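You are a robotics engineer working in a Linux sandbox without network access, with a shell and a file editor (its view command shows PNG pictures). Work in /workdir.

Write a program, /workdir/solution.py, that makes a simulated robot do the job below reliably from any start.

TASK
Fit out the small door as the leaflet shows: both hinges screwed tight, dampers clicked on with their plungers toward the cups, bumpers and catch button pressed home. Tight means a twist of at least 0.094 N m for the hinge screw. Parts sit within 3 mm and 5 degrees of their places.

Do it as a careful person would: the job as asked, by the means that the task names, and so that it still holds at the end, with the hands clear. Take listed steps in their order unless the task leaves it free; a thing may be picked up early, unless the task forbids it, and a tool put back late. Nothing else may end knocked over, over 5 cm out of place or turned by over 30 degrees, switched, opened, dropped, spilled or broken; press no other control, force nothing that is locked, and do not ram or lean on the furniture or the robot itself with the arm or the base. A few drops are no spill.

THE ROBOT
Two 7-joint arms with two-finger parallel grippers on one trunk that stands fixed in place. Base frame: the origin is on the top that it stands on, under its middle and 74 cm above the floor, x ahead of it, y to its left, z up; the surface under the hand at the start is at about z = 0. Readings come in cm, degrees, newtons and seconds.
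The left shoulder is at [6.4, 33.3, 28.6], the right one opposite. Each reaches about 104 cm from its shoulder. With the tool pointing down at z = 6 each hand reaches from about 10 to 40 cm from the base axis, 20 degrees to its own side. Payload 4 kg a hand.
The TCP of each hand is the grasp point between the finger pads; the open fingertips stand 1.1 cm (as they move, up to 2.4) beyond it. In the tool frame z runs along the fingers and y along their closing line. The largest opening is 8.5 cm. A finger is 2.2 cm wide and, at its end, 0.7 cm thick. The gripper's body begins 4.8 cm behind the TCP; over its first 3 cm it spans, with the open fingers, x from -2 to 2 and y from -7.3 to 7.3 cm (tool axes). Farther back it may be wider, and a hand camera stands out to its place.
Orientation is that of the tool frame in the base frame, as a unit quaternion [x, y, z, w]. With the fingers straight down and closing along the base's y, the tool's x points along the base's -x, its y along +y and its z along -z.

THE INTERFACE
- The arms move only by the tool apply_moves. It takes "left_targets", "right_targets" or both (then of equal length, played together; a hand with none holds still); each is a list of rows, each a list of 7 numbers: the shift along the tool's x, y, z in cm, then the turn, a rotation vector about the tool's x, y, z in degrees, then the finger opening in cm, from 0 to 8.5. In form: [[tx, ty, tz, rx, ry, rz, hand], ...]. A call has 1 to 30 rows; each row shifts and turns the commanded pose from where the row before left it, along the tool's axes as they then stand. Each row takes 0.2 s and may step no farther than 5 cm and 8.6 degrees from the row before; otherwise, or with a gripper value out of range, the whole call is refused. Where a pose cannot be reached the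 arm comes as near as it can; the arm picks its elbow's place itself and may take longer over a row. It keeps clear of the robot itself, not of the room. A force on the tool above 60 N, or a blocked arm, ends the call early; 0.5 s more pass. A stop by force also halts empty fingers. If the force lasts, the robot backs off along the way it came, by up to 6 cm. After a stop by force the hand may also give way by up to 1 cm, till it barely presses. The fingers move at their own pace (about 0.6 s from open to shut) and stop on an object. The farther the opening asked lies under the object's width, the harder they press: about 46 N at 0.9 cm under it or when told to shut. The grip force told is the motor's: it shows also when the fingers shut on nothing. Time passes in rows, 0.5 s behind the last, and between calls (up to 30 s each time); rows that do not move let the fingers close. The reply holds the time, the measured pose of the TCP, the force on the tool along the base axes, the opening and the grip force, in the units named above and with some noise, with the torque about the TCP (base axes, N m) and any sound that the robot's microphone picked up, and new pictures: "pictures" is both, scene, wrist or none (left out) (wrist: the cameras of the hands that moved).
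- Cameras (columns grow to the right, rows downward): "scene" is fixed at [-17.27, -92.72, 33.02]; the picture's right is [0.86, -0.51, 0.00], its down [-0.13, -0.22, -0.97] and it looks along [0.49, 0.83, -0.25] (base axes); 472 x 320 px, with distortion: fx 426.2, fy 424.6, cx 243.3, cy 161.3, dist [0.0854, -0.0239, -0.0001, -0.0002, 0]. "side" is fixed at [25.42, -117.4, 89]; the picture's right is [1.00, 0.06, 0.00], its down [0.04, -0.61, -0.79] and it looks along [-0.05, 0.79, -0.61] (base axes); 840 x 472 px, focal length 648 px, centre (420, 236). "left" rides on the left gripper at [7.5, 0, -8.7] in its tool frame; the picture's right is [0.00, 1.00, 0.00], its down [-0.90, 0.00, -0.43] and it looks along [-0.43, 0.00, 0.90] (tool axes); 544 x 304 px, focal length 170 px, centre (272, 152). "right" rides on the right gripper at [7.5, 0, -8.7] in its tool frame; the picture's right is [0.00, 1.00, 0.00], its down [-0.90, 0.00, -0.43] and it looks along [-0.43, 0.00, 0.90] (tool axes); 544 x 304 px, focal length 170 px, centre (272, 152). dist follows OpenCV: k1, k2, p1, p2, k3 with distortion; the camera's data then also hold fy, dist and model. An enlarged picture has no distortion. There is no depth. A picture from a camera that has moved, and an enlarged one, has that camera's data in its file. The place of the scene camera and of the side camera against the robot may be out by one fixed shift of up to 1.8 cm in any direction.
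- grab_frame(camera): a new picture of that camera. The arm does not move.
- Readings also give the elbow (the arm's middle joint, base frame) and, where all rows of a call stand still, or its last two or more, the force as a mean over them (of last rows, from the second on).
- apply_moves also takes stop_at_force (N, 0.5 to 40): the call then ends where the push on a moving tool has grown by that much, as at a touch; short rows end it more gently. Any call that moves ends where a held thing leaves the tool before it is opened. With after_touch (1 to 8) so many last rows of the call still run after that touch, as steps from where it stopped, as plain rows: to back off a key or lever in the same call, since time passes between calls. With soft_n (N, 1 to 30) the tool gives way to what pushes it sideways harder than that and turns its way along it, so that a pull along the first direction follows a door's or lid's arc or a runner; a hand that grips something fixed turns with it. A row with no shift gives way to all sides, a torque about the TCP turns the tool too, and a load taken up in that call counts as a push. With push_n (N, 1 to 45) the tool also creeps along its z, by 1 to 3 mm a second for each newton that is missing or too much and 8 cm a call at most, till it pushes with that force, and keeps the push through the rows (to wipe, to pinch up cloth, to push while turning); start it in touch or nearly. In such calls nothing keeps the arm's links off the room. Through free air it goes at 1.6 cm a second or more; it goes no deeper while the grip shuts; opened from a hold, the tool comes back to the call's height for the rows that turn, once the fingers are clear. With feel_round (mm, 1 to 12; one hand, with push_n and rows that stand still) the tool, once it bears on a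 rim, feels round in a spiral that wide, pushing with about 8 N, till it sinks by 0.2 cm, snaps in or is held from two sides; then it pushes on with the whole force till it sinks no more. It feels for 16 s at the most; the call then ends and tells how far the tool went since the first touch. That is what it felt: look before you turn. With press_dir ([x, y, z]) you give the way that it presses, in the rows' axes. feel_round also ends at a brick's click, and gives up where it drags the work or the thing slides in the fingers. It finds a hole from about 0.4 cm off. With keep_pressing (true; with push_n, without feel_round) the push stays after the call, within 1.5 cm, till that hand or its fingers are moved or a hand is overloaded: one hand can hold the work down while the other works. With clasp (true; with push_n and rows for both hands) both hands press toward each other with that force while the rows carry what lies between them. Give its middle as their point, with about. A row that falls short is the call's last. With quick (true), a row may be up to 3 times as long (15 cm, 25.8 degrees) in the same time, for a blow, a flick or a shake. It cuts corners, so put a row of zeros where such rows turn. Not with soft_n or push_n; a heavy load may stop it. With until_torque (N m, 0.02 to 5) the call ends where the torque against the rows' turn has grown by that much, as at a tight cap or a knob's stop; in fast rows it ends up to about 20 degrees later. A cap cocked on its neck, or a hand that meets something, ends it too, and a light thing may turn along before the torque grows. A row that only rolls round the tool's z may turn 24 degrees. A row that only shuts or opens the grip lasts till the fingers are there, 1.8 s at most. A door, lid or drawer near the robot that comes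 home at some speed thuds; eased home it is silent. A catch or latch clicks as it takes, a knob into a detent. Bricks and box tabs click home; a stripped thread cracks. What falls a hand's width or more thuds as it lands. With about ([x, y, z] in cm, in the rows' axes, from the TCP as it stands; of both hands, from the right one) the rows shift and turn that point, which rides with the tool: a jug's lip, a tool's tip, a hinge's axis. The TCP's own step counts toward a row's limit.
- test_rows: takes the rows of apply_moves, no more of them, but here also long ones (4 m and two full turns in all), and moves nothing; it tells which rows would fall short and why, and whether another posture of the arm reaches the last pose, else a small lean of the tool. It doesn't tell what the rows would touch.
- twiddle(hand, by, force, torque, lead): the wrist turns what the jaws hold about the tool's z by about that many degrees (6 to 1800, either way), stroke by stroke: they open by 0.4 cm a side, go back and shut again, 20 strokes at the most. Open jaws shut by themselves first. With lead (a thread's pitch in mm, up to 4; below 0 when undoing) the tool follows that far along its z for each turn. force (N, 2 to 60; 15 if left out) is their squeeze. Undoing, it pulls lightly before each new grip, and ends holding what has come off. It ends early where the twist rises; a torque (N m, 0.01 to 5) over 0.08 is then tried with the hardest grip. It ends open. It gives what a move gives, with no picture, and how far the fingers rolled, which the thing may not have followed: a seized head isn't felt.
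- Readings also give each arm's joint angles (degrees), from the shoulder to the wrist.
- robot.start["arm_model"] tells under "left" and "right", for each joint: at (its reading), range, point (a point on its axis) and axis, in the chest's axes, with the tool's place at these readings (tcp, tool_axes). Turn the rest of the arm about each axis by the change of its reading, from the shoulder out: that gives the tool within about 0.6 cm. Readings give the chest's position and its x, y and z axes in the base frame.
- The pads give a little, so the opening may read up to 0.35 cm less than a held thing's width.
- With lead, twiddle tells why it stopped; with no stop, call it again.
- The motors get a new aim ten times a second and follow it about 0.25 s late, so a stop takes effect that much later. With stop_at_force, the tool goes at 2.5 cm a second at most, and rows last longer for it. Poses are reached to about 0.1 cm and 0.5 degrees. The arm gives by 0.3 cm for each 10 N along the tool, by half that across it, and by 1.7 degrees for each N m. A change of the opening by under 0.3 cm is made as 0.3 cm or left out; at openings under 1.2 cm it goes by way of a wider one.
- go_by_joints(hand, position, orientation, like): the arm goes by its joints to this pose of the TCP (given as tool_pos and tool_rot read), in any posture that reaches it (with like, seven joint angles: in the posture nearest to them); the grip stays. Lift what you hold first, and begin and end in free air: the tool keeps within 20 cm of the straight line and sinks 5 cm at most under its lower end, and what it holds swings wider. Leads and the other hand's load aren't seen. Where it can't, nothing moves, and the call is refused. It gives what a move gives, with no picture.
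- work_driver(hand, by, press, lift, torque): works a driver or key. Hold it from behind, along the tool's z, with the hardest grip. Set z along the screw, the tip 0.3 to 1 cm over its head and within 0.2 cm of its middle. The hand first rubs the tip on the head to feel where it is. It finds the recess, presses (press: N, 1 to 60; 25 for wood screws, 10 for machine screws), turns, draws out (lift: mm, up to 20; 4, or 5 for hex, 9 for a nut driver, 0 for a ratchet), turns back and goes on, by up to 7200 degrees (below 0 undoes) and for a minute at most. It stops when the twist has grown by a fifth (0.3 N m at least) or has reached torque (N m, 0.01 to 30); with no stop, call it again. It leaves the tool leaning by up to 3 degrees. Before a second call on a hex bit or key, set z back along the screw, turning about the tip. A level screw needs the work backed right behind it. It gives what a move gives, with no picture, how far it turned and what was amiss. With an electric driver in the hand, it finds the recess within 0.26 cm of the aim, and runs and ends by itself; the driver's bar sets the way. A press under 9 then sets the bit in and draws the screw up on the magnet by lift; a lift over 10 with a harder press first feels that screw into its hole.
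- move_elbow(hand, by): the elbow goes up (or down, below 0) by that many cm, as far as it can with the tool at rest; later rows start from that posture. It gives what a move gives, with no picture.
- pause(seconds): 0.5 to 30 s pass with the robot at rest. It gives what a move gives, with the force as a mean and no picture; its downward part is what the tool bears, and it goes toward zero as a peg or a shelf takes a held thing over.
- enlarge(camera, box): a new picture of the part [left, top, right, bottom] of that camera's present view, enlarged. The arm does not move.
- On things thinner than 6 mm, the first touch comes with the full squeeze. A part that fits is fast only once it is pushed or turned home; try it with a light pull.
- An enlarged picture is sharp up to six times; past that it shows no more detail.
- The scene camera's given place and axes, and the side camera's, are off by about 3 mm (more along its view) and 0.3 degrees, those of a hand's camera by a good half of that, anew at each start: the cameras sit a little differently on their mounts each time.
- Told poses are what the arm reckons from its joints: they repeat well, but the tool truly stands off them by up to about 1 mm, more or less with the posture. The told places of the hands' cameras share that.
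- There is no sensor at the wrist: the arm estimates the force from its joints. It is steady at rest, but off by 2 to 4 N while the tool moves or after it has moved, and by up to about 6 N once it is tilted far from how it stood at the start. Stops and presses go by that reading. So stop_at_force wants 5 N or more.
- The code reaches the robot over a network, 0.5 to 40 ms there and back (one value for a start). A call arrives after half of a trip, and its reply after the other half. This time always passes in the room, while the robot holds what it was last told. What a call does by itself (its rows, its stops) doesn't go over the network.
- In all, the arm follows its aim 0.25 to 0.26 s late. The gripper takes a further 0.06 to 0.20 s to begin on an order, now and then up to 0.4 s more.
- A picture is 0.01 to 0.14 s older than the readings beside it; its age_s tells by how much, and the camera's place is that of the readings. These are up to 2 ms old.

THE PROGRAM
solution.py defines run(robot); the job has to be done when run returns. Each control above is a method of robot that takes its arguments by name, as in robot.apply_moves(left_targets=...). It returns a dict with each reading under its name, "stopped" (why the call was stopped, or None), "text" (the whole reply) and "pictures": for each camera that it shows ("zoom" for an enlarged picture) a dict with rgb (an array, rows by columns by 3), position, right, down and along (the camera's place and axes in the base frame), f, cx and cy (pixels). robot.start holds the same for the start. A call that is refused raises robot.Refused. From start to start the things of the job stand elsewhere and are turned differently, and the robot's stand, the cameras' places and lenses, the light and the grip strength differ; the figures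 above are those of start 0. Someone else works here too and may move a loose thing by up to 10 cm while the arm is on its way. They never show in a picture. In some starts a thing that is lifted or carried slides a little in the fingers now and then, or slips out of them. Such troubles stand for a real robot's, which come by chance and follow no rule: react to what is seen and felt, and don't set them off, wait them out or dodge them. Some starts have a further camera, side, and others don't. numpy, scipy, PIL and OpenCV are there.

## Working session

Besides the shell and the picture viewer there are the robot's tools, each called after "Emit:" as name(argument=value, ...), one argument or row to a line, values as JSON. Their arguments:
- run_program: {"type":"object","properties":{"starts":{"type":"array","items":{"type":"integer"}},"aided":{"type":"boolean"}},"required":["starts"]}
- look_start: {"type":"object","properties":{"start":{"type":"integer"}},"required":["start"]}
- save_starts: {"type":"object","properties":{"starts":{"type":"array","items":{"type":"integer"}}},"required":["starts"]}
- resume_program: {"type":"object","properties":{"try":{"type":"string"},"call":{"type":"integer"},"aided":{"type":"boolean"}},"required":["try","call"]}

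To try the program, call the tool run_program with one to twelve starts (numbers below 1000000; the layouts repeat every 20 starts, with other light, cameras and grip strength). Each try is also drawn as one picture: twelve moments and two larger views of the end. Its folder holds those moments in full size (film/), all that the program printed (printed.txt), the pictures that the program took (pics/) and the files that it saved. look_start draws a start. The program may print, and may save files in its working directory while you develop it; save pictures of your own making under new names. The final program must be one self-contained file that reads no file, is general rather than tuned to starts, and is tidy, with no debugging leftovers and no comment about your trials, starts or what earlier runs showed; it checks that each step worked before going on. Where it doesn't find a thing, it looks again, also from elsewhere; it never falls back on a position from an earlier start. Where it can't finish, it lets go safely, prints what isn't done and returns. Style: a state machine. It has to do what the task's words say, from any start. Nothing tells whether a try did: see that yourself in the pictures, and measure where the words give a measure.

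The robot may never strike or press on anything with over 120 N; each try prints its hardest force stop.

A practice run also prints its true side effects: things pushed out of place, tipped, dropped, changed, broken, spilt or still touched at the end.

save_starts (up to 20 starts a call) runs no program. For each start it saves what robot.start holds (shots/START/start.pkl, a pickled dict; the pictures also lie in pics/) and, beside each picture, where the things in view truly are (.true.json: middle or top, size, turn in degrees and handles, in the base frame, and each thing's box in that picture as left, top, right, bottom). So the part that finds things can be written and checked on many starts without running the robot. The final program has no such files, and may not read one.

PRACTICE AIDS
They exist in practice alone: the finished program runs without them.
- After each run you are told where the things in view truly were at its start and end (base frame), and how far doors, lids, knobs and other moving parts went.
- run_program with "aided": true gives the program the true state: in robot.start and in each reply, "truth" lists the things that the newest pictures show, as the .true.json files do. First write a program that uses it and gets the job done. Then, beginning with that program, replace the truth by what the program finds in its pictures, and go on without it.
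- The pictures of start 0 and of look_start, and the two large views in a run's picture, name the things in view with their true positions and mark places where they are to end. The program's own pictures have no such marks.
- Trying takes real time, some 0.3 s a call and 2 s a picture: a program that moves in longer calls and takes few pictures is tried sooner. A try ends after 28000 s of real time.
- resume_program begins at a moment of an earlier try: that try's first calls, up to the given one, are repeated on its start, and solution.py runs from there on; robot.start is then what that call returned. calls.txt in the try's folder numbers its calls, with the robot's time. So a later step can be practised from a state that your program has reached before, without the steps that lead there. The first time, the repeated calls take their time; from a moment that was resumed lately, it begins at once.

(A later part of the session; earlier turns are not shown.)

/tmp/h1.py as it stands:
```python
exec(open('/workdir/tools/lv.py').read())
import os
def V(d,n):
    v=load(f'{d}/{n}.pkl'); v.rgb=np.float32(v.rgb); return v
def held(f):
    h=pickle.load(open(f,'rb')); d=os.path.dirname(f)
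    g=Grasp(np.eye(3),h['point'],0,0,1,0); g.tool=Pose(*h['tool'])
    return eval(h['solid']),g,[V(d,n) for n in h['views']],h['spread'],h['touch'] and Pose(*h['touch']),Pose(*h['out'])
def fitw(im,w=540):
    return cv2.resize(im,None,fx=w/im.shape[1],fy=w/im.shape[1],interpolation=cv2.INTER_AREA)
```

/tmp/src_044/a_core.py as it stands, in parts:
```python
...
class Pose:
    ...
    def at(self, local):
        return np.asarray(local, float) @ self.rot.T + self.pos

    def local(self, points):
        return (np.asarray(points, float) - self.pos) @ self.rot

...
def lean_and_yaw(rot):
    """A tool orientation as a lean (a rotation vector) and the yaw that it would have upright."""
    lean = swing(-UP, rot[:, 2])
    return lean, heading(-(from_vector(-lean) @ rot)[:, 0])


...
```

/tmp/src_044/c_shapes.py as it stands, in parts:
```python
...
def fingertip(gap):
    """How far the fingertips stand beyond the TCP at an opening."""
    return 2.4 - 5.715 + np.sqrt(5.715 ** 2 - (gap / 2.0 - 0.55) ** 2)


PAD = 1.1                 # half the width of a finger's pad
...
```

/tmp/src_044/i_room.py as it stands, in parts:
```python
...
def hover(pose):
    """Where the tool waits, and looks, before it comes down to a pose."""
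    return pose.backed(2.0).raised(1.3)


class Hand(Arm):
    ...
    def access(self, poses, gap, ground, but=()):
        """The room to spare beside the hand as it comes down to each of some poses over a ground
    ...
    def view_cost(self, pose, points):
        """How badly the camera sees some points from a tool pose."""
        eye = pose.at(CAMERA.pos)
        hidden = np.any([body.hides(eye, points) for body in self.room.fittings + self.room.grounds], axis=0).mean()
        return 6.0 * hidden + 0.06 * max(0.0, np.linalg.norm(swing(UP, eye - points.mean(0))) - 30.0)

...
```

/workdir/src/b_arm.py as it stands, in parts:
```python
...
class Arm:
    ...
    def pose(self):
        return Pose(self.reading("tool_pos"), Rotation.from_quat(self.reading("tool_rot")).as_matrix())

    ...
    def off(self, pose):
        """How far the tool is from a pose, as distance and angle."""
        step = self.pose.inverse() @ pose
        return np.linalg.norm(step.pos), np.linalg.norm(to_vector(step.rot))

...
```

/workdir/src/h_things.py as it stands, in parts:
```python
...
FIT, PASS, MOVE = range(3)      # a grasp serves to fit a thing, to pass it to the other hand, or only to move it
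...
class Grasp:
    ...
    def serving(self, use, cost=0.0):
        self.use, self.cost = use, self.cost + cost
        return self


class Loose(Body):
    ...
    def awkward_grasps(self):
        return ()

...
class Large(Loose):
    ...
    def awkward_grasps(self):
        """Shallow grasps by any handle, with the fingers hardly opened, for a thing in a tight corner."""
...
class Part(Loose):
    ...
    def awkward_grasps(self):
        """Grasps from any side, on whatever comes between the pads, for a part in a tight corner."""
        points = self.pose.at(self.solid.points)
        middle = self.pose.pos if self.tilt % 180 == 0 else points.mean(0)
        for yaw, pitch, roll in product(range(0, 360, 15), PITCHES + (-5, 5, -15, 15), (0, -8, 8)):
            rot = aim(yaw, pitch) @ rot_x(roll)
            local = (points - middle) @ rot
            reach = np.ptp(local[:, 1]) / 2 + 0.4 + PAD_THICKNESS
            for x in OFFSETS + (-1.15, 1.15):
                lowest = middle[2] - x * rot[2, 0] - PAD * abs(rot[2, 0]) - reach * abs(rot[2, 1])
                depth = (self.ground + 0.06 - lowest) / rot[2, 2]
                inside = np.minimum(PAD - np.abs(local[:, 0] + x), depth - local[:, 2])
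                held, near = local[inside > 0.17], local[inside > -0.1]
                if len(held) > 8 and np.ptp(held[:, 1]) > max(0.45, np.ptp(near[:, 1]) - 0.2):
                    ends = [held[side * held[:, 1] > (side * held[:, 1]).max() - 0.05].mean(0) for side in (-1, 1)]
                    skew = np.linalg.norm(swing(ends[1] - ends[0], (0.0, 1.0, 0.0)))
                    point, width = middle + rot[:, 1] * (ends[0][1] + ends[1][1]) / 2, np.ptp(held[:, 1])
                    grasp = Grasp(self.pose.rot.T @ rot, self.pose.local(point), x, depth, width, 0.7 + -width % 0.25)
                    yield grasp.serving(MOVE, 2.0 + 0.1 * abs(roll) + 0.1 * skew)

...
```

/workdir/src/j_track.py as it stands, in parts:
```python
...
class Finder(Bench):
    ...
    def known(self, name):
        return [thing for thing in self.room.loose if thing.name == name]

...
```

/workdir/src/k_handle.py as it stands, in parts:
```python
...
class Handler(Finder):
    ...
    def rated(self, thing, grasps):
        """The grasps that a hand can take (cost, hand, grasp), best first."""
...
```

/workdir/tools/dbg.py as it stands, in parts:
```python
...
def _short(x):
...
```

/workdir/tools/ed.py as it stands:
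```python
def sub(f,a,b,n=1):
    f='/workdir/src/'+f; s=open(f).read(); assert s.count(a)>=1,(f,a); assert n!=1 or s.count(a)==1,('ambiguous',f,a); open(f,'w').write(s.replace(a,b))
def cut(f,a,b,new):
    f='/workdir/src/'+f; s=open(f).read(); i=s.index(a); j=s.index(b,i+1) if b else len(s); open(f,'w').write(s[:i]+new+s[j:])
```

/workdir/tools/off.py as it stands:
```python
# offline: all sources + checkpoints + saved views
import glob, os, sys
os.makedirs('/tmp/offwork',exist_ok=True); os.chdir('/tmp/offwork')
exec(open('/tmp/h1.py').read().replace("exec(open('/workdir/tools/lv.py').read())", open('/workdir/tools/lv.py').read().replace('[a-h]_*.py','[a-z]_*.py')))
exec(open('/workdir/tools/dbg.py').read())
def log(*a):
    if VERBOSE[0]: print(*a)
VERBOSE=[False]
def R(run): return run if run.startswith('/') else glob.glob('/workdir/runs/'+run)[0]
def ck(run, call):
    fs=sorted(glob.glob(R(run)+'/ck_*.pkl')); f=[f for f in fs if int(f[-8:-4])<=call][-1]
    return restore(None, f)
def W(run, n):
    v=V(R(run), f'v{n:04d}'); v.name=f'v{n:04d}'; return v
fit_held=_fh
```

View /workdir/view/a.png

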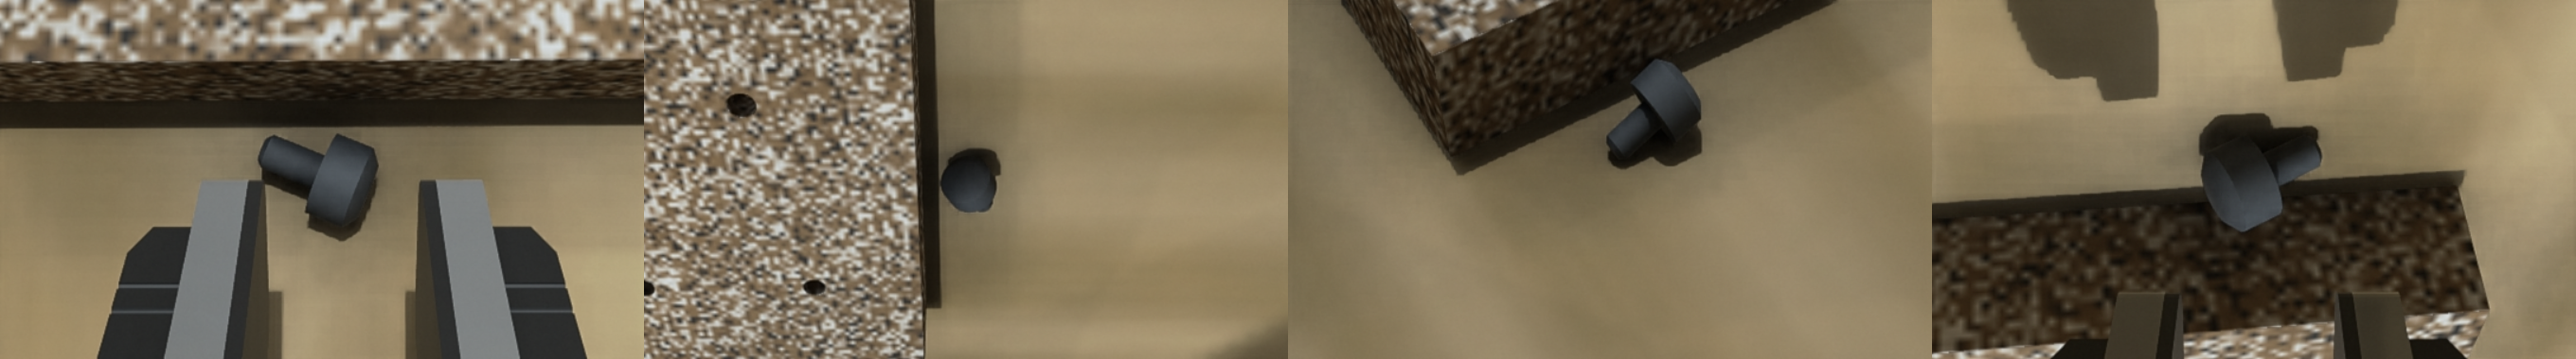

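```bash
cd /workdir && cat > /tmp/d3.py <<'EOF'
exec(open('/workdir/tools/off.py').read())
for call in (2337,2391):
    job=ck('044_start1011',call); job.in_vain=[]
    th=[t for t in job.known('bumper') if t.pose.pos[1]<-30][0]
    print(_short(th))
    opts=job.rated(th,list(th.awkward_grasps()))
    for c,h,g in opts[:14]:
        p=th.pose@g.tool; loc=g.tool.local(th.solid.points)
        inside=np.minimum(PAD-np.abs(loc[:,0]), fingertip(g.width)-loc[:,2])
        print(round(c,1),h.name,_short(g),lean_and_yaw(p.rot)[0].round(),round(lean_and_yaw(p.rot)[1]),'spare',h.access([p],g.opening,th.ground,[th]),'share',round((inside>0.17).mean(),2),round((inside>0).mean(),2),'view',round(h.view_cost(hover(p),th.pose.at(0.8*th.solid.middles)),1))
EOF
python3 /tmp/d3.py; grep -h -A6 "> pick.* Mw[0-9.]*c[2-9]" runs/03[4-9]_*/log.txt runs/04[34]_*/log.txt | grep "> pick\|TROUBLE\|lifted" | sed 's/@\[[^]]*\]y[-0-9.]*t[0-9.]*//; s/  */ /g; s/^\[[^]]*\]//' | awk '/> pick/{printf "\n%s %s %s %s %s ", $4,$5,$7,$8,$9; next}{printf "%s",$0}' | cut -c1-130
```

```text
bumper90@[ 20.84 -37.26   0.6 ]y157.2t90.0
16.7 right Mw0.9c4.3 [40. -0.  0.] -90 spare [0.4] share 0.21 0.29 view 0.0
17.9 left Mw1.7c2.5 [-5.  0.  0.] 90 spare [0.31] share 0.67 0.89 view 0.0
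18.3 right Mw0.9c4.2 [30.  8. -0.] -88 spare [0.18] share 0.19 0.28 view 0.0
18.8 right Mw0.9c4.3 [40. -0.  0.] 90 spare [0.4] share 0.21 0.29 view 2.1
18.9 left Mw1.7c3.4 [-5.  8.  0.] 90 spare [0.31] share 0.46 0.66 view 0.0
19.9 right Mw0.9c4.2 [30.  8. -0.] 92 spare [0.18] share 0.19 0.28 view 1.6
20.4 left Mw1.7c2.6 [-10.   0.   0.] 90 spare [0.15] share 0.65 0.83 view 0.0
20.5 left Mw1.7c3.4 [-5.  8.  0.] -90 spare [0.31] share 0.46 0.66 view 1.6
20.7 left Mw1.0c5.3 [-5. -1.  0.] 105 spare [0.54] share 0.26 0.41 view 0.0
20.7 right Mw0.8c4.6 [31.  0. -0.] -103 spare [0.06] share 0.17 0.26 view 0.0
20.8 left Mw1.2c4.3 [-5. -1.  0.] 105 spare [0.24] share 0.42 0.62 view 0.0
20.9 left Mw1.0c5.3 [-10.  -3.   0.] 105 spare [0.37] share 0.26 0.42 view 0.0
20.9 left Mw0.9c5.7 [-5.  0.  0.] 90 spare [0.96] share 0.23 0.39 view 0.0
21.1 left Mw0.9c5.7 [-10.   0.   0.] 90 spare [0.86] share 0.24 0.39 view 0.0
bumper67@[ 19.03 -37.33   0.66]y-175.7t67.0
16.4 right Mw0.9c4.3 [30.  8. -0.] -88 spare [0.32] share 0.18 0.28 view 0.0
16.7 right Mw0.9c4.4 [40. -0.  0.] -90 spare [0.54] share 0.22 0.3 view 0.0
17.0 right Mw0.8c4.9 [29.  8. -0.] -75 spare [0.41] share 0.19 0.28 view 0.0
17.9 right Mw0.9c4.3 [30.  8. -0.] 92 spare [0.32] share 0.18 0.28 view 1.5
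18.6 right Mw0.8c4.9 [29.  8. -0.] 105 spare [0.41] share 0.19 0.28 view 1.6
18.6 left Mw1.7c2.9 [-20.   0.   0.] 90 spare [0.36] share 0.41 0.62 view 0.0
18.8 right Mw0.9c4.9 [50.  9. -0.] -86 spare [0.23] share 0.22 0.3 view 0.0
18.8 right Mw0.9c4.4 [40. -0.  0.] 90 spare [0.54] share 0.22 0.3 view 2.1
19.2 left Mw1.7c3.6 [-10.   3.   0.] 75 spare [0.47] share 0.28 0.46 view 0.0
19.4 left Mw1.7c3.6 [-14.   4.   0.] 75 spare [0.33] share 0.28 0.44 view 0.0
19.4 left Mw1.7c3.6 [-10.   3.   0.] -105 spare [0.47] share 0.28 0.46 view 0.2
19.7 right Mw0.9c4.6 [39. 10. -0.] -75 spare [0.13] share 0.23 0.32 view 0.0
20.3 left Mw1.7c2.9 [-15.   0.   0.] 90 spare [0.2] share 0.43 0.64 view 0.0
20.5 right Mw0.9c5.9 [50.  4. -0.] -79 spare [0.18] share 0.22 0.3 view 0.0

screw80 Mw1.8c2.4) [-1. 5. 0.]  lifted gap 1.88
bumper90 Mw1.7c3.1) [ 0. -0.  TROUBLE the bumper is not where it was
bumper90 Mw1.6c3.0) [-14. 4. 0.]  lifted gap 1.64
catch button52 lean [ -8.  lifted gap 0.64
screw80 Mw0.9c2.1) [11. 11. -0.]  lifted gap 0.88
screw80 Mw0.9c2.7) [-1. 5. 0.]  lifted gap 0.96
bumper90 Mw1.6c3.3) [-5. -1. 0.]  TROUBLE the bumper did not come between the fingers
bumper90 Mw0.7c3.8) [-12. 5. 0.]  lifted gap 0.72
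bumper90 Mw1.6c3.0) [ 0. -0.  lifted gap 1.63
bumper90 Mw0.8c3.5) [-19. 5. 0.]  TROUBLE the bumper did not come between the fingers
bumper90 Mw1.7c3.0) [-5. 0. 0.]  lifted gap 1.63
bumper180 Mw1.1c2.7) [ -0. -10.  TROUBLE the bumper is not where it was
catch button52 lean [ 8.  TROUBLE the catch button did not come between the fingers
catch button52 lean [ 1.  lifted gap 1.77
screw80 Mw1.8c3.0) [ 0. 0.  TROUBLE the screw is not where it was
screw80 Mw1.8c2.3) [-0. -0. 0.]  TROUBLE the screw is not where it was
screw80 Mw1.8c2.8) [ 0. -0.  TROUBLE the screw is not where it was
screw80 Mw1.8c2.4) [-0. 0. 0.]  TROUBLE the screw is not where it was
screw80 Mw0.5c3.6) [-13. -2. 0.]  TROUBLE the screw is not where it was
screw80 Mw0.5c3.5) [-12. 5. 0.]  TROUBLE the screw is not where it was
screw80 Mw1.8c2.1) [ 0. 0.  lifted gap 1.84
screw80 Mw0.7c3.9) [ 48. -13.  TROUBLE the screw is not where it was
bumper90 Mw1.7c2.7) [ 0. -0.  lifted gap 1.64
screw80 Mw0.5c3.8) [-1. 13. 0.]  lifted gap 0.41
screw80 Mw0.9c2.5) [13. 7. -0.]  lifted gap 0.96
bumper90 Mw1.7c4.3) [-8. -0. 0.]  lifted gap 1.68
screw80 Mw0.9c3.1) [-5. 9. 0.]  TROUBLE the screw is not where it was
screw80 Mw1.8c2.7) [ 0. 20.  TROUBLE the left arm finds no way
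screw80 Mw1.8c2.7) [ 0. 20.  TROUBLE the left arm finds no way
screw80 Mw1.5c4.8) [-10. 17. 0.]  TROUBLE the left hand met something
screw80 Mw1.8c2.7) [ 0. 20.  TROUBLE the left arm finds no way
screw80 Mw1.5c4.8) [-10. 17. 0.]  TROUBLE the left hand met something
screw80 Mw1.8c2.7) [ 0. 20.  TROUBLE the left arm finds no way
screw80 Mw0.5c5.8) [20. 35. -0.]  TROUBLE the right hand met something
screw80 Mw1.5c5.0) [-10. 17. 0.]  TROUBLE the left hand met something
screw80 Mw1.7c3.0) [ 0. 20.  TROUBLE the left hand met something
screw80 Mw0.5c5.8) [20. 35. -0.]  TROUBLE the right hand met something
screw80 Mw1.5c5.0) [-10. 17. 0.]  TROUBLE the left hand met something
screw80 Mw1.8c2.1) [-0. -0. 0.]  lifted gap 1.84
bumper90 Mw1.7c2.9) [ 0. -0.  lifted gap 1.68
screw80 Mw0.9c2.9) [40. -0. 0.]  TROUBLE the screw did not come between the fingers
bumper90 Mw1.7c2.7) [ 0. -0.  lifted gap 1.63
bumper90 Mw1.6c3.1) [15. -0. 0.]  TROUBLE the bumper did not come between the fingers
bumper90 Mw1.7c2.9) [10. -0. 0.]  TROUBLE the bumper is not where it was
bumper90 Mw1.7c3.4) [ 0. 8.  lifted gap 1.68
bumper67 Mw1.6c5.3) [-0. 8. 0.]  lifted gap 1.57
screw80 Mw1.8c2.7) [ 0. -0.  TROUBLE the screw is not where it was
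screw80 Mw0.9c3.2) [ 0. 0.  TROUBLE the screw did not come between the fingers
screw80 Mw1.8c3.0) [-4. 3. 0.]  TROUBLE the screw did not come between the fingers
bumper90 Mw1.6c2.9) [ 0. -0.  lifted gap 1.6
bumper90 Mw0.8c3.5) [-19. 5. 0.]  TROUBLE the bumper did not come between the fingers
bumper67 Mw0.8c4.4) [-10. 8. 0.]  lifted gap 0.71
screw80 Mw1.8c2.8) [ 0. 5.  lifted gap 1.89
bumper90 Mw1.7c2.8) [ 0. -0.  lifted gap 1.64
bumper90 Mw1.7c3.1) [ 0. -0.  lifted gap 1.64
catch button52 lean [ 5.  TROUBLE the catch button slipped out of the fingers
catch button52 lean [ 3.  lifted gap 0.65
screw80 Mw0.5c2.4) [ 43. -25.  lifted gap 0.4
screw80 Mw0.9c2.4) [13. 7. -0.]  lifted gap 0.95
screw80 Mw0.8c3.9) [39. 12. -0.]  lifted gap 0.4
bumper90 Mw1.7c4.3) [-8. -0. 0.]  lifted gap 1.64
screw80 Mw1.8c3.9) [-12. 12. 0.]  TROUBLE the screw did not come between the fingers
screw80 Mw0.5c2.6) [ 48. -13.  lifted gap 0.4
bumper90 Mw1.3c2.7) [-5. 1. 0.]  lifted gap 1.23
bumper90 Mw1.7c3.0) [10. 3. -0.]  lifted gap 1.65
screw80 Mw0.9c3.2) [-5. 9. 0.]  lifted gap 0.96
bumper90 Mw0.9c4.3) [40. -0. 0.]  TROUBLE the bumper did not come between the fingers
bumper67 Mw0.9c4.3) [30. 8. -0.]  TROUBLE the bumper did not come between the fingers
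bumper90 Mw1.7c2.7) [-5. 0. 0.]  lifted gap 1.65
screw80 Mw0.9c3.5) [13. 17. -0.]  TROUBLE the screw did not come between the fingers
screw80 Mw0.9c3.9) [-16. 27. 0.]  lifted gap 0.97
```

```bash
cd /workdir && python3 - <<'EOF'
exec(open('/workdir/tools/ed.py').read())
sub('h_things.py', "                    yield grasp.serving(MOVE, 2.0 + 0.1 * abs(roll) + 0.1 * skew)", "                    yield grasp.serving(MOVE, 2.0 + 0.1 * (abs(roll) + skew) + 12.0 * max(0.0, 0.45 - len(held) / len(points)))")
EOF
for f in runs/04[3-8]_*/log.txt; do grep -B5 "TROUBLE.*\(finds no way\|no place to\|can't get to\)" $f | grep "way\|SHORT\|TROUBLE\|held" | sed "s#^#$(echo $f | cut -c6-18) #; s/  */ /g" | cut -c1-330; done
```

```text
043_start1013 [345 414s] = held (v0345) shift [-0.11 0.03 0. ] turn [ 3.12 1.17 -0. ] score 0.67
043_start1013 [345 414s] way left [36.67 10.36 15.05] -> [24.72 16.63 7.28] [-2.58 -1.85 0. ] -123 None 0.9s
043_start1013 [345 414s] way left [36.67 10.36 15.05] -> [24.72 16.63 7.28] [-2.58 -1.85 0. ] -123 None 1.3s
043_start1013 [345 414s] TROUBLE the left arm finds no way
044_start1000 [544 626s] = held (v0544) shift [-0.11 0.04 -0. ] turn [ 2.11 18.44 -0. ] score 0.44
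044_start1000 [548 630s] way right [ 39.49 -20.32 6.18] -> [ 35.17 -19.52 6.67] [ 37.68 -15.15 0. ] 61 None 1.7s
044_start1000 [548 630s] way right [ 39.49 -20.32 6.18] -> [ 35.17 -19.52 6.67] [ 37.68 -15.15 0. ] 61 None 1.9s
044_start1000 [548 630s] TROUBLE the right arm finds no way
044_start1001 [219 337s] = held (v0219) shift [ 0.1 -0.01 0.02] turn [-0.19 -5.59 -0.1 ] score 0.38
044_start1001 [219 337s] way left [40.77 -2.65 12.8 ] -> [18.62 5.49 7.41] [ 0.16 -15.49 0. ] -179 None 0.0s
044_start1001 [219 337s] way left [40.77 -2.65 12.8 ] -> [18.62 5.49 7.41] [ 0.16 -15.49 0. ] -179 None 0.0s
044_start1001 [219 337s] TROUBLE the left arm finds no way
044_start1001 [221 342s] TROUBLE the left hand can't get to the place of hinge 1
044_start1006 [1584 1907s] REFUSED go_by_joints it found no way there; nothing moved
044_start1006 [1585 1908s] REFUSED go_by_joints it found no way there; nothing moved
044_start1006 [1585 1908s] REFUSED go_by_joints it found no way there; nothing moved
044_start1006 [1586 1908s] REFUSED go_by_joints it found no way there; nothing moved
044_start1006 [1586 1908s] REFUSED go_by_joints it found no way there; nothing moved
044_start1006 [1586 1908s] TROUBLE the hands find no place to meet
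044_start1007 [1097 1102s] way left [30.04 -1.35 12.05] -> [26. 56. 33.] [ 0. -0. 0.] -135 None 0.4s
044_start1007 [1097 1102s] way left [30.04 -1.35 12.05] -> [26. 56. 33.] [ 0. -0. 0.] -135 None 0.5s
044_start1007 [1097 1102s] TROUBLE the left arm finds no way
044_start1019 [2234 2400s] = held (v2234) shift [-0.4 -0.05 0.76] turn [0.16 0.4 0.04] score 0.47
044_start1019 [2234 2400s] way right [29.06 -6.09 14.57] -> [36.49 1.31 9.71] [27.53 5.13 -0. ] -78 None 0.0s
044_start1019 [2234 2400s] way right [29.06 -6.09 14.57] -> [36.49 1.31 9.71] [27.53 5.13 -0. ] -78 None 0.0s
044_start1019 [2234 2400s] TROUBLE the right arm finds no way
```

```bash
cd /workdir && ls src tools && wc -l src/*.py && cat tools/e18.py && cat tools/mk && cat src/m_job.py
```

```text
src:
a_core.py
b_arm.py
c_shapes.py
d_eye.py
e_door.py
f_fit.py
g_find.py
h_pegs.py
h_things.py
i_room.py
j_survey.py
j_track.py
k_handle.py
l_fit.py
l_screw.py
m_job.py

tools:
ba.py
base.py
dbg.py
e1.py
e10.py
e11.py
e12.py
e13.py
e14.py
e15.py
e16.py
e17.py
e18.py
e19.py
e2.py
e20.py
e21.py
e22.py
e3.py
e4.py
e5.py
e6.py
e7.py
e8.py
e9.py
ed.py
grid.py
lg
load.py
lq
lv.py
meas.py
mk
mock.py
off.py
res.py
resume.txt
rs
sm
truth.py
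undef.py
   149 src/a_core.py
   237 src/b_arm.py
   185 src/c_shapes.py
   169 src/d_eye.py
    96 src/e_door.py
   149 src/f_fit.py
   137 src/g_find.py
   148 src/h_pegs.py
   225 src/h_things.py
   298 src/i_room.py
   110 src/j_survey.py
    99 src/j_track.py
   249 src/k_handle.py
   256 src/l_fit.py
    86 src/l_screw.py
   205 src/m_job.py
  2798 total
def run(robot):
    STOP[0] = lambda job, state: TROUBLES[0] >= 12
    Job(Counted(robot)).run()
#!/bin/sh
cd /workdir; cat src/[a-z]_*.py tools/dbg.py "$@" > solution.py; python3 -m pyflakes solution.py 2>/dev/null | grep -v "imported but\|redefinition" | head; python3 -c "import ast;ast.parse(open('/workdir/solution.py').read())"


# ----------------------------------------------------------------------------- the state machine

class State(Enum):
    SURVEY = auto()
    RETREAT = auto()
    CHOOSE = auto()
    FIND = auto()
    SEEK = auto()
    CLEAR_AWAY = auto()
    PICK = auto()
    NUDGE = auto()
    SET_DOWN = auto()
    PASS_OVER = auto()
    FIT = auto()
    PRESS = auto()
    TAKE_DRIVER = auto()
    DRIVE = auto()
    RETURN_DRIVER = auto()
    FINISH = auto()
    END = auto()


class Job(Screwer):
    """Each state does one step, checks it, and tells the next state; a step that fails leads to recover."""

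    PATIENCE = 16           # failures and detours for one place

    def __init__(self, robot):
        super().__init__(robot)
        places = leaflet_places()
        self.steps = [(State.FIT, place) for place in places[:6]] + [(State.DRIVE, place) for place in places[2:6]]
        self.steps += [(kind, place) for place in places[6:] for kind in (State.FIT, State.PRESS)]
        self.place = None
        self.failures = Counter()
        self.clearings = Counter()
        self.nudging = None     # the thing that is to be pushed into the open, and how
        self.missing = []       # the things that have to be seen anew, each with a point near it
        self.searches = []      # the stocks that are to be completed, each with a point to begin at

    @property
    def holder(self):
        return next((hand for hand in self.hands if hand.held), None)

    def open_steps(self):
        return [(kind, place) for kind, place in self.steps
                if not (place.key in self.things if kind is State.FIT else place.label in self.fast)]

    def seats_for(self, thing):
        """The seats of the next place that a thing can go to."""
        places = [place for kind, place in self.open_steps() if kind is State.FIT and place.name == thing.name]
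        return self.seats(places[0] if places else self.place)

    def on_survey(self):
        self.survey()
        self.searches = [(SMALL_STOCK, self.things["screw board"].pose.pos), (LARGE_STOCK, self.things["hinge board"].pose.pos)]
        return State.CHOOSE

    def on_retreat(self):
        for hand in sorted(self.hands, key=lambda hand: -hand.goal.pos[2]):
            hand.park()
        return State.CHOOSE

    def on_choose(self):
        kind, self.place = (self.open_steps() or [(State.FINISH, None)])[0]
        held = self.holder and self.holder.held
        if kind is State.FINISH or self.failures[self.place] > self.PATIENCE:
            return State.RETURN_DRIVER if isinstance(held, Driver) else State.SET_DOWN if held else State.FINISH
        if isinstance(held, Driver):
            held_well = self.holder.grasp.tool.pos[2] < -0.8
            return State.DRIVE if kind is State.DRIVE and held_well else State.RETURN_DRIVER
        if held and held.name != self.place.name:
            return State.SET_DOWN
        if held:
            return {FIT: State.FIT, PASS: State.PASS_OVER, MOVE: State.SET_DOWN}[self.holder.grasp.use]
        if self.missing:
            return State.SEEK
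        if self.searches:
            return State.FIND
        if kind is not State.FIT:
            return State.TAKE_DRIVER if kind is State.DRIVE else kind
        if self.clearings[self.place] < 3 and self.in_the_way(self.place):
            return State.CLEAR_AWAY
        return State.PICK if self.known(self.place.name) else State.FIND

    def on_find(self):
        stock, board = (SMALL_STOCK, "screw board") if self.place.peg else (LARGE_STOCK, "hinge board")
        self.find(*self.searches.pop() if self.searches else (stock, self.things[board].pose.pos))
        return State.CHOOSE

    def on_seek(self):
        thing, near = self.missing.pop()
        stock = LARGE_STOCK if thing.name in LARGE_STOCK else SMALL_STOCK
        self.searches.append((stock, near))
        at_hole = self.place.peg and self.place.name == thing.name and self.place.key not in self.things
        if not (at_hole and np.linalg.norm((self.seats(self.place)[0].pos - near)[:2]) < 2.5 and self.dropped_in(self.place)):
            self.inspect(self.under(near), stock)
        return State.CHOOSE

    def take_one(self, things):
        """Picks up the thing that is easiest to take; one that lies too badly is first pushed into the open."""
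        ways = [(*way, thing) for thing in things for way in islice(self.ways_to_take(thing, self.seats_for(thing)), 1)]
        cost, hand, grasp, thing = min(ways, key=lambda way: way[0], default=(99.0, None, None, things[0]))
        if cost > 19.0 and thing.ground != BOARD_TOP and (nudge := next(self.nudges(thing), None)):
            self.nudging = (thing, *nudge)
            return State.NUDGE
        if not ways:
            raise Lost(thing, thing.middle, "can't be grasped where it seems to be")
        self.pick(hand, thing, grasp)
        return State.CHOOSE

    def on_clear_away(self):
        self.clearings[self.place] += 1
        return self.take_one(self.in_the_way(self.place))

    def on_pick(self):
        return self.take_one(self.known(self.place.name))

    def on_nudge(self):
        thing, _, _, shift = self.nudging
        self.nudge(*self.nudging)
        self.missing.append((thing, thing.middle + shift))
        self.failures[self.place] += 1
        return State.CHOOSE

    def on_set_down(self):
        thing = self.set_down(self.holder, self.seats_for(self.holder.held))
        self.missing.append((thing, thing.middle))
        self.failures[self.place] += 1
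        return State.CHOOSE

    def on_pass_over(self):
        self.pass_over(self.holder, self.seats(self.place))
        return State.CHOOSE

    def on_fit(self):
        fitters = {"hinge": self.fit_hinge, "screw": self.fit_screw, "damper": self.fit_damper}
        hand = self.holder
        fitters.get(self.place.name, self.fit_peg)(hand, self.place)
        if hand.snapped and (State.PRESS, self.place) in self.steps:
            self.fast.add(self.place.label)
        return State.CHOOSE

    def on_press(self):
        self.press_home(self.place)
        self.fast.add(self.place.label)
        return State.CHOOSE

    def on_take_driver(self):
        self.take_driver()
        return State.CHOOSE

    def on_drive(self):
        self.drive(self.place)
        self.fast.add(self.place.label)
        return State.CHOOSE

    def on_return_driver(self):
        self.return_driver()
        return State.CHOOSE

    def on_finish(self):
        for hand in self.hands:
            hand.park()
        return State.END

    def recover(self, state, trouble):
        """The state to go on from after a failure."""
        self.failures[self.place] += 1
        if self.failures[self.place] > self.PATIENCE + 3:
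            return State.END
        for hand in self.hands:
            try:
                hand.check_load()
            except Lost as loss:
                trouble = loss
        if isinstance(trouble, Lost):
            self.room.forget(trouble.thing)
            if not isinstance(trouble.thing, Driver):
                self.missing.append((trouble.thing, trouble.near))
        elif self.holder and not isinstance(self.holder.held, Driver):
            self.holder.grasp.failures += 1
            if self.holder.grasp.failures > 1:
                self.holder.grasp.use = MOVE
        if state is State.SURVEY:
            return state if self.failures[self.place] < 4 else State.END
        return State.RETREAT if isinstance(trouble, Stuck) and state is not State.RETREAT else State.CHOOSE

    def step(self, state):
        try:
            return getattr(self, f"on_{state.name.lower()}")()
        except (Failed, self.robot.Refused) as trouble:
            print(f"{state.name.lower().replace('_', ' ')}: {trouble}")
            return self.recover(state, trouble)

    def run(self, state=State.SURVEY):
        while state is not State.END:
            state = self.step(state)
        left = [place.label for _, place in self.open_steps()]
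        print("Not done: " + ", ".join(dict.fromkeys(left)) if left else "The door is fitted out.")


def run(robot):
    Job(robot).run()
```

```bash
cd /workdir && cat src/l_fit.py
```

```text
# ----------------------------------------------------------------------------- fitting things to the door

class Place:
    """Where a thing goes: a seat on the door or on the hinge of another place, the marks there
    that the camera aims by, and the step from the seat to a face that the thing can be tapped on."""

    def __init__(self, name, number, hinge, seat, marks, tap, peg=None):
        self.name, self.label, self.hinge, self.seat, self.tap, self.peg = name, f"{name} {number}", hinge, seat, tap, peg
        self.key, self.base = f"fitted {self.label}", hinge.key if hinge else "door"
        self.marks, self.yaws = np.atleast_2d(marks), range(0, 360, 20 if peg else 360)

    def above(self, height):
        """The place for a tool that works so high above the seat, and may be turned any way."""
        twin = copy(self)
        twin.seat, twin.yaws = self.seat.raised(height), range(0, 360, 20)
        return twin


def leaflet_places():
    """The places in the leaflet's order. A small part's seat is where its tip is level with the door's face."""
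    def in_door(peg, number, hole):
        return Place(peg.name, number, None, Pose(hole + peg.tip * UP), hole, (0.0, -1.9, 0.0), peg)

    hinges = [Place("hinge", k + 1, None, Pose(HINGE_SEATS[k] + FLANGE * UP, rot_z(-90.0)),
                    SCREW_HOLES[2 * k:2 * k + 2], (0.0, 5.0, 1.13)) for k in range(2)]
    screws = [Place("screw", 2 * k + j + 1, hinges[k], Pose(hole + (SCREW.tip - FLANGE) * UP),
                    [hole, hole, -hole, CUP], (-3.5, 0.0, 0.0), SCREW) for k in range(2) for j, hole in enumerate(FLANGE_HOLES)]
    dampers = [Place("damper", k + 1, hinges[k], Pose((4.9, 0.0, 2.87), rot_z(180.0)),
                     [*FLANGE_HOLES, (7.2, 0.0, ARM_TOP)], (0.0, 0.96, 0.64)) for k in range(2)]
    bumpers = [in_door(BUMPER, k + 1, hole) for k, hole in enumerate(BUMPER_HOLES)]
    return hinges + screws + dampers + bumpers + [in_door(BUTTON, 1, BUTTON_HOLE)]


PRESSES = (15.0, 25.0, 35.0, 45.0)
ASKEW = 9.0               # the most that a loose hinge may be turned in its cup
PEG_DEPTH = 0.9           # how far a bumper or button goes into its hole
CLICK = 0.15              # how far above its home a push fit begins to hold


def round_about(pose):
    """A tool pose, and where else to try when a thing does not go in there; first along the closing line."""
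    across = heading(pose.rot[:, 1])
    return [pose] + [pose.shifted(reach * level(across + way + 30.0 * (number % 2)))
                     for number, reach in enumerate((0.1, 0.17, 0.2)) for way in (0, 180, 60, 240, 120, 300)]


def side_to_side(pose):
    """A tool pose, and others to either side of it along the closing line."""
    return [pose.shifted(reach * level(heading(pose.rot[:, 1]))) for reach in (0.0, 0.12, -0.12, 0.24, -0.24, 0.36, -0.36,
                                                                               0.06, -0.06, 0.18, -0.18)]


class Fitter(Handler):
    """Fits what a hand holds to its place."""

    def __init__(self, robot):
        super().__init__(robot)
        self.fast = set()       # the labels of the places where the thing is screwed tight or snapped home

    def seats(self, place):
        base = self.things[place.base].pose if place.base in self.things else self.seats(place.hinge)[0]
        return [(base @ place.seat).nudged(turned=(0.0, 0.0, yaw)) for yaw in place.yaws]

    def in_the_way(self, place):
        """The loose things that lie too near a place to be left there."""
        solid = place.peg.solid if place.peg else DAMPER if place.hinge else HINGE
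        filled = boxes_of([Body(solid, self.seats(place)[0])])
        return [thing for thing in self.room.loose if gaps(boxes_of([thing]), filled, 3.0).min() < 2.3]

    def bring(self, hand, place, grasp, step):
        """Takes the hand to a step off a place, in the axes of its base. Gives the function that tells the tool's pose at the seat."""
        base = self.things[place.base]
        for _, pose in self.seatings(self.use(hand), grasp, self.seats(place), DOOR_TOP)[:8]:
            if hand.travel(pose.shifted(base.pose.rot @ step)):
                hand.check_load()
                seat = base.pose.inverse() @ pose @ grasp.tool.inverse()
                return lambda: base.pose @ seat @ grasp.tool
        raise Stuck(f"the {hand.name} hand can't get to the place of {place.label}")

    def tap(self, hand, place, seated):
        """Feels for the face beside a place. Gives a tool pose at which the load's lowest point is at height 0."""
        pose = seated().shifted(self.things[place.base].pose.rot @ place.tap)
        face = (pose @ hand.load.pose).at(hand.held.whole.corners)[:, 2].min()
        hand.go(pose.raised(1.8))
        hand.line(pose.raised(0.7), 0.3, stop_at_force=8.0)
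        if hand.feel(pose, 0.8) is None:
            raise Failed(f"the {hand.held.name} does not stand out of the fingers")
        touch = hand.touch.raised(-face)
        hand.move(hand.goal.raised(1.5))
        return touch

    def locate(self, place, view):
        """Corrects where the door is by a close view of a place on it; tells whether the view shows that place."""
        base, door = self.things[place.base], self.things["door"].pose
        if base.solid is HINGE:
            pose, score = fit_seated_hinge(view, base.pose, [body for body in self.room.fittings if body is not base])
            square = score > CLEAR and abs(wrap(pose.yaw - self.seats(place.hinge)[0].yaw)) < ASKEW
            if square:
                self.place_door(door.shifted((pose.at(CUP) - self.seats(place.hinge)[0].at(CUP)) * (1.0, 1.0, 0.0)))
                base.pose = pose
            return square
        marks = door.at(place.marks)
        holes = np.vstack([find_holes(view, DOOR_TOP, marks.mean(0), 4.5, cap) for cap in (255.0, 130.0, 85.0, 55.0)])
        ours, theirs = pair_up(marks, holes, 1.0)
        if len(ours) == len(marks):
            change = fit_flat(marks, holes[theirs])
            turned = abs(change.yaw) > 0.8
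            self.place_door(change @ door if turned else door.shifted(holes[theirs].mean(0) - marks.mean(0)))
        return len(ours) == len(marks)

    def sight(self, hand, place, seated, heights):
        """Looks at a place past the load, and finds the door anew if the place is not there."""
        for attempt in range(3):
            marks = self.things[place.base].pose.at(place.marks)
            around = np.vstack([ring(*mark, 0.8, 8)[0] for mark in marks])
            hand.peek(seated(), around, np.array(heights) + 1.5 * attempt)
            shown = [around, hand.goal.at(hand.load.pose.at(hand.held.whole.middles))]
            view = hand.look(np.vstack(shown), 1.1, 40.0)
            hand.check_load()
            if self.locate(place, view):
                return view
            if attempt == 1:
                self.find_door_again(hand)
        screws = self.room.named("fitted screw")
        if place.hinge and all(np.linalg.norm(screw.pose.pos - marks.mean(0)) > 8.0 for screw in screws):
            raise self.missed(place.hinge, "has moved in its cup")
        raise Failed(f"the place of {place.label} is not to be seen")

    def show(self, hand):
        """A view of the load against the door's plain face."""
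        door, tip = self.things["door"].pose, hand.load.pose.at(hand.held.whole.middles[0])
        spots = [door.at((x, y, 0.0)) for x, y in product((0.0, -6.0, 6.0), (1.0, 4.0))]
        spots.sort(key=lambda spot: any(np.linalg.norm(spot - other.pose.pos) < 5.0 for other in self.room.loose))
        for spot, rot in product(spots, (aim(lean_and_yaw(hand.goal.rot)[1]), hand.goal.rot)):
            pose = Pose(spot - rot @ (tip + 12.0 * unit(tip - CAMERA.pos)), rot)
            if hand.kin.reaches([pose])[0] and hand.spare([pose], None, hand.load)[0] > 0.5 and hand.travel(pose):
                break
        view = hand.look(hand.goal.at(hand.load.pose.at(hand.held.whole.corners)), 1.4)
        hand.check_load()
        return view

    def take_aim(self, hand, place):
        """Brings the load above its place, finds how it sits in the hand, and gives the tool's pose at the seat."""
        seated = self.bring(hand, place, hand.grasp, place.tap + 2.5 * UP)
        for _ in range(3):
            self.sight(hand, place, seated, (2.5, 4.0, 6.0) if place.name == "hinge" else (1.3, 2.2, 3.5))
            touch = self.tap(hand, place, seated)
            tool, score = fit_held(hand.held.whole, hand.grasp, self.show(hand), hand.held.play, touch)
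            if score < (FAINT if place.peg else CLEAR):
                raise Failed(f"the {hand.held.name} does not sit in the hand as it should")
            turned = np.linalg.norm(to_vector(tool.rot.T @ hand.grasp.tool.rot))
            hand.grasp.tool = tool
            if turned < 6.0:
                break
        hand.go(seated().raised(2.6 if place.name == "hinge" else 1.8))
        return seated()

    def sink(self, hand, probes, above, beyond, proud, firm=0.26):
        """Lowers the load from above one pose after another, until it snaps home
        or stops less than so proud of the pose. Gives the pose at which it did."""
        hand.snapped = False
        for probe in probes:
            hand.move(probe.raised(above))
            short = hand.feel(probe, beyond, firm=firm, step=min(0.15, firm / 2))
            hand.check_load()
            if short is None or short < proud or hand.snapped:
                return probe
            hand.move(hand.goal.raised(max(probe.pos[2] + above - hand.goal.pos[2], 0.2)))
        raise Failed(f"the {hand.held.name} does not go in")

    def note(self, place, solid, height=0.0):
        """Takes note of a thing at its place."""
        body = self.things[place.key] = Body(solid, self.seats(place)[0].raised(height))
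        return body

    def missed(self, place, how):
        """Takes note that a thing is not at its place after all, and gives the trouble to raise."""
        body = self.things.pop(place.key)
        return Lost(Loose(place.name, body.solid, body.pose, DOOR_TOP), body.pose.at(body.solid.middles[0]), how)

    def fit_hinge(self, hand, place):
        self.sink(hand, round_about(self.take_aim(hand, place)), 1.6, 0.3, 0.6, 0.45)
        self.let_go(hand)
        hinge = self.note(place, HINGE)
        view = hand.look(hinge.pose.at(HINGE.corners), 0.5, 35.0)
        pose, score = fit_seated_hinge(view, hinge.pose, [])
        if score < CLEAR or np.linalg.norm(pose.pos - hinge.pose.pos) > 0.4 or abs(wrap(pose.yaw - hinge.pose.yaw)) > ASKEW / 2:
            raise self.missed(place, "does not sit in its cup")
        hinge.pose = pose

    def fit_screw(self, hand, place):
        """Sets a screw through the flange, and starts it in the hole below so that its thread holds it against a tug.
        The loose hinge turns in its cup as the stem draws it square, and to either side of that."""
        self.sink(hand, round_about(self.take_aim(hand, place)), 0.75, 0.45, 0.13, 0.21)
        square, entry, tool = self.seats(place.hinge)[0], hand.goal @ hand.load.pose, hand.grasp.tool
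        hole, floor = (square @ place.seat).pos, hand.goal.pos[2]
        way = unit(np.cross(UP, hole - square.at(CUP)))
        for aside in (hole - self.seats(place)[0].pos) @ way + np.array([0.0, 0.13, -0.13, 0.26, -0.26, 0.0]):
            probe = entry.shifted(aside * way)
            hand.line(probe @ tool)
            hand.play([probe.nudged(-0.15 * UP, -angle * UP) @ tool for angle in (0.0, 8.0, 16.0)])
            held = hand.pose.pos[2] < floor + 0.12 and hand.tug()
            hand.line(hand.goal.raised(floor - hand.goal.pos[2]))
            hand.check_load()
            if held:
                self.let_go(hand)
                return self.note(place, SCREW.solid)
        hand.line(entry @ tool)
        hand.line(hand.goal.raised(1.0), 0.15)
        raise Failed("the screw does not take hold")

    def fit_damper(self, hand, place):
        """Sets a damper astride its hinge's arm."""
        self.sink(hand, side_to_side(self.take_aim(hand, place)), 1.1, 0.0, 0.33)
        self.let_go(hand)
        self.note(place, DAMPER, CLICK)

    def fit_peg(self, hand, place):
        """Sets a bumper or button in its hole."""
        self.sink(hand, round_about(self.take_aim(hand, place).raised(-0.6)), 1.05, 0.0, 0.3)
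        self.let_go(hand)
        body = self.note(place, place.peg.solid, CLICK - PEG_DEPTH)
        if fit_standing(place.peg, body.pose, hand.look(body.pose.pos, 2.2))[1] < FAINT:
            raise self.missed(place, "does not stand in its hole")

    def dropped_in(self, place):
        """Looks whether a small part that was lost stands in the hole of a place, and takes note of it if so."""
        height = 0.0 if place.hinge else CLICK - PEG_DEPTH
        view = self.closer(self.seats(place)[0].pos, 21.0, 5.0, 25.0)
        if view and place.hinge:
            self.locate(place, view)
        there = view and fit_standing(place.peg, self.seats(place)[0].raised(height), view)[1] > 2.0 * FAINT
        return there and self.note(place, place.peg.solid, height)

    def press_home(self, place):
        """Presses a damper, bumper or button home with the shut fingertips. One that does not snap counts as loose again."""
        top = place.above((place.peg.top - PEG_DEPTH if place.peg else 0.0) + 0.6)
        ways = [(cost + 0.2 * pitch, hand, tips) for pitch in (0.0, 15.0, 30.0) for hand in self.hands
                for tips in [Grasp(aim(0.0, pitch), np.zeros(3), PAD * np.sign(pitch), 0.0, 0.0, 0.0)]
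                for cost, _ in self.seatings(hand, tips, self.seats(top), DOOR_TOP) or [(99.0, None)]]
        _, hand, tips = min(ways, key=lambda way: way[0])
        hand.grip(0.0)
        home = self.bring(hand, top, tips, 1.5 * UP)().raised(-0.6)
        hand.move(home.raised(1.0))
        hand.snapped = False
        if hand.feel(home, 0.3) is None:
            hand.move(home.raised(2.5))
            raise self.missed(place, "is not at its place")
        hand.press(PRESSES)
        hand.move(hand.goal.raised(2.5))
        if not hand.snapped:
            pose = self.things.pop(place.key).pose
            self.room.loose.append(Part(place.peg, pose, 0.0, DOOR_TOP) if place.peg else Damper(pose, self.room))
            raise Failed(f"{place.label} does not snap home")
```

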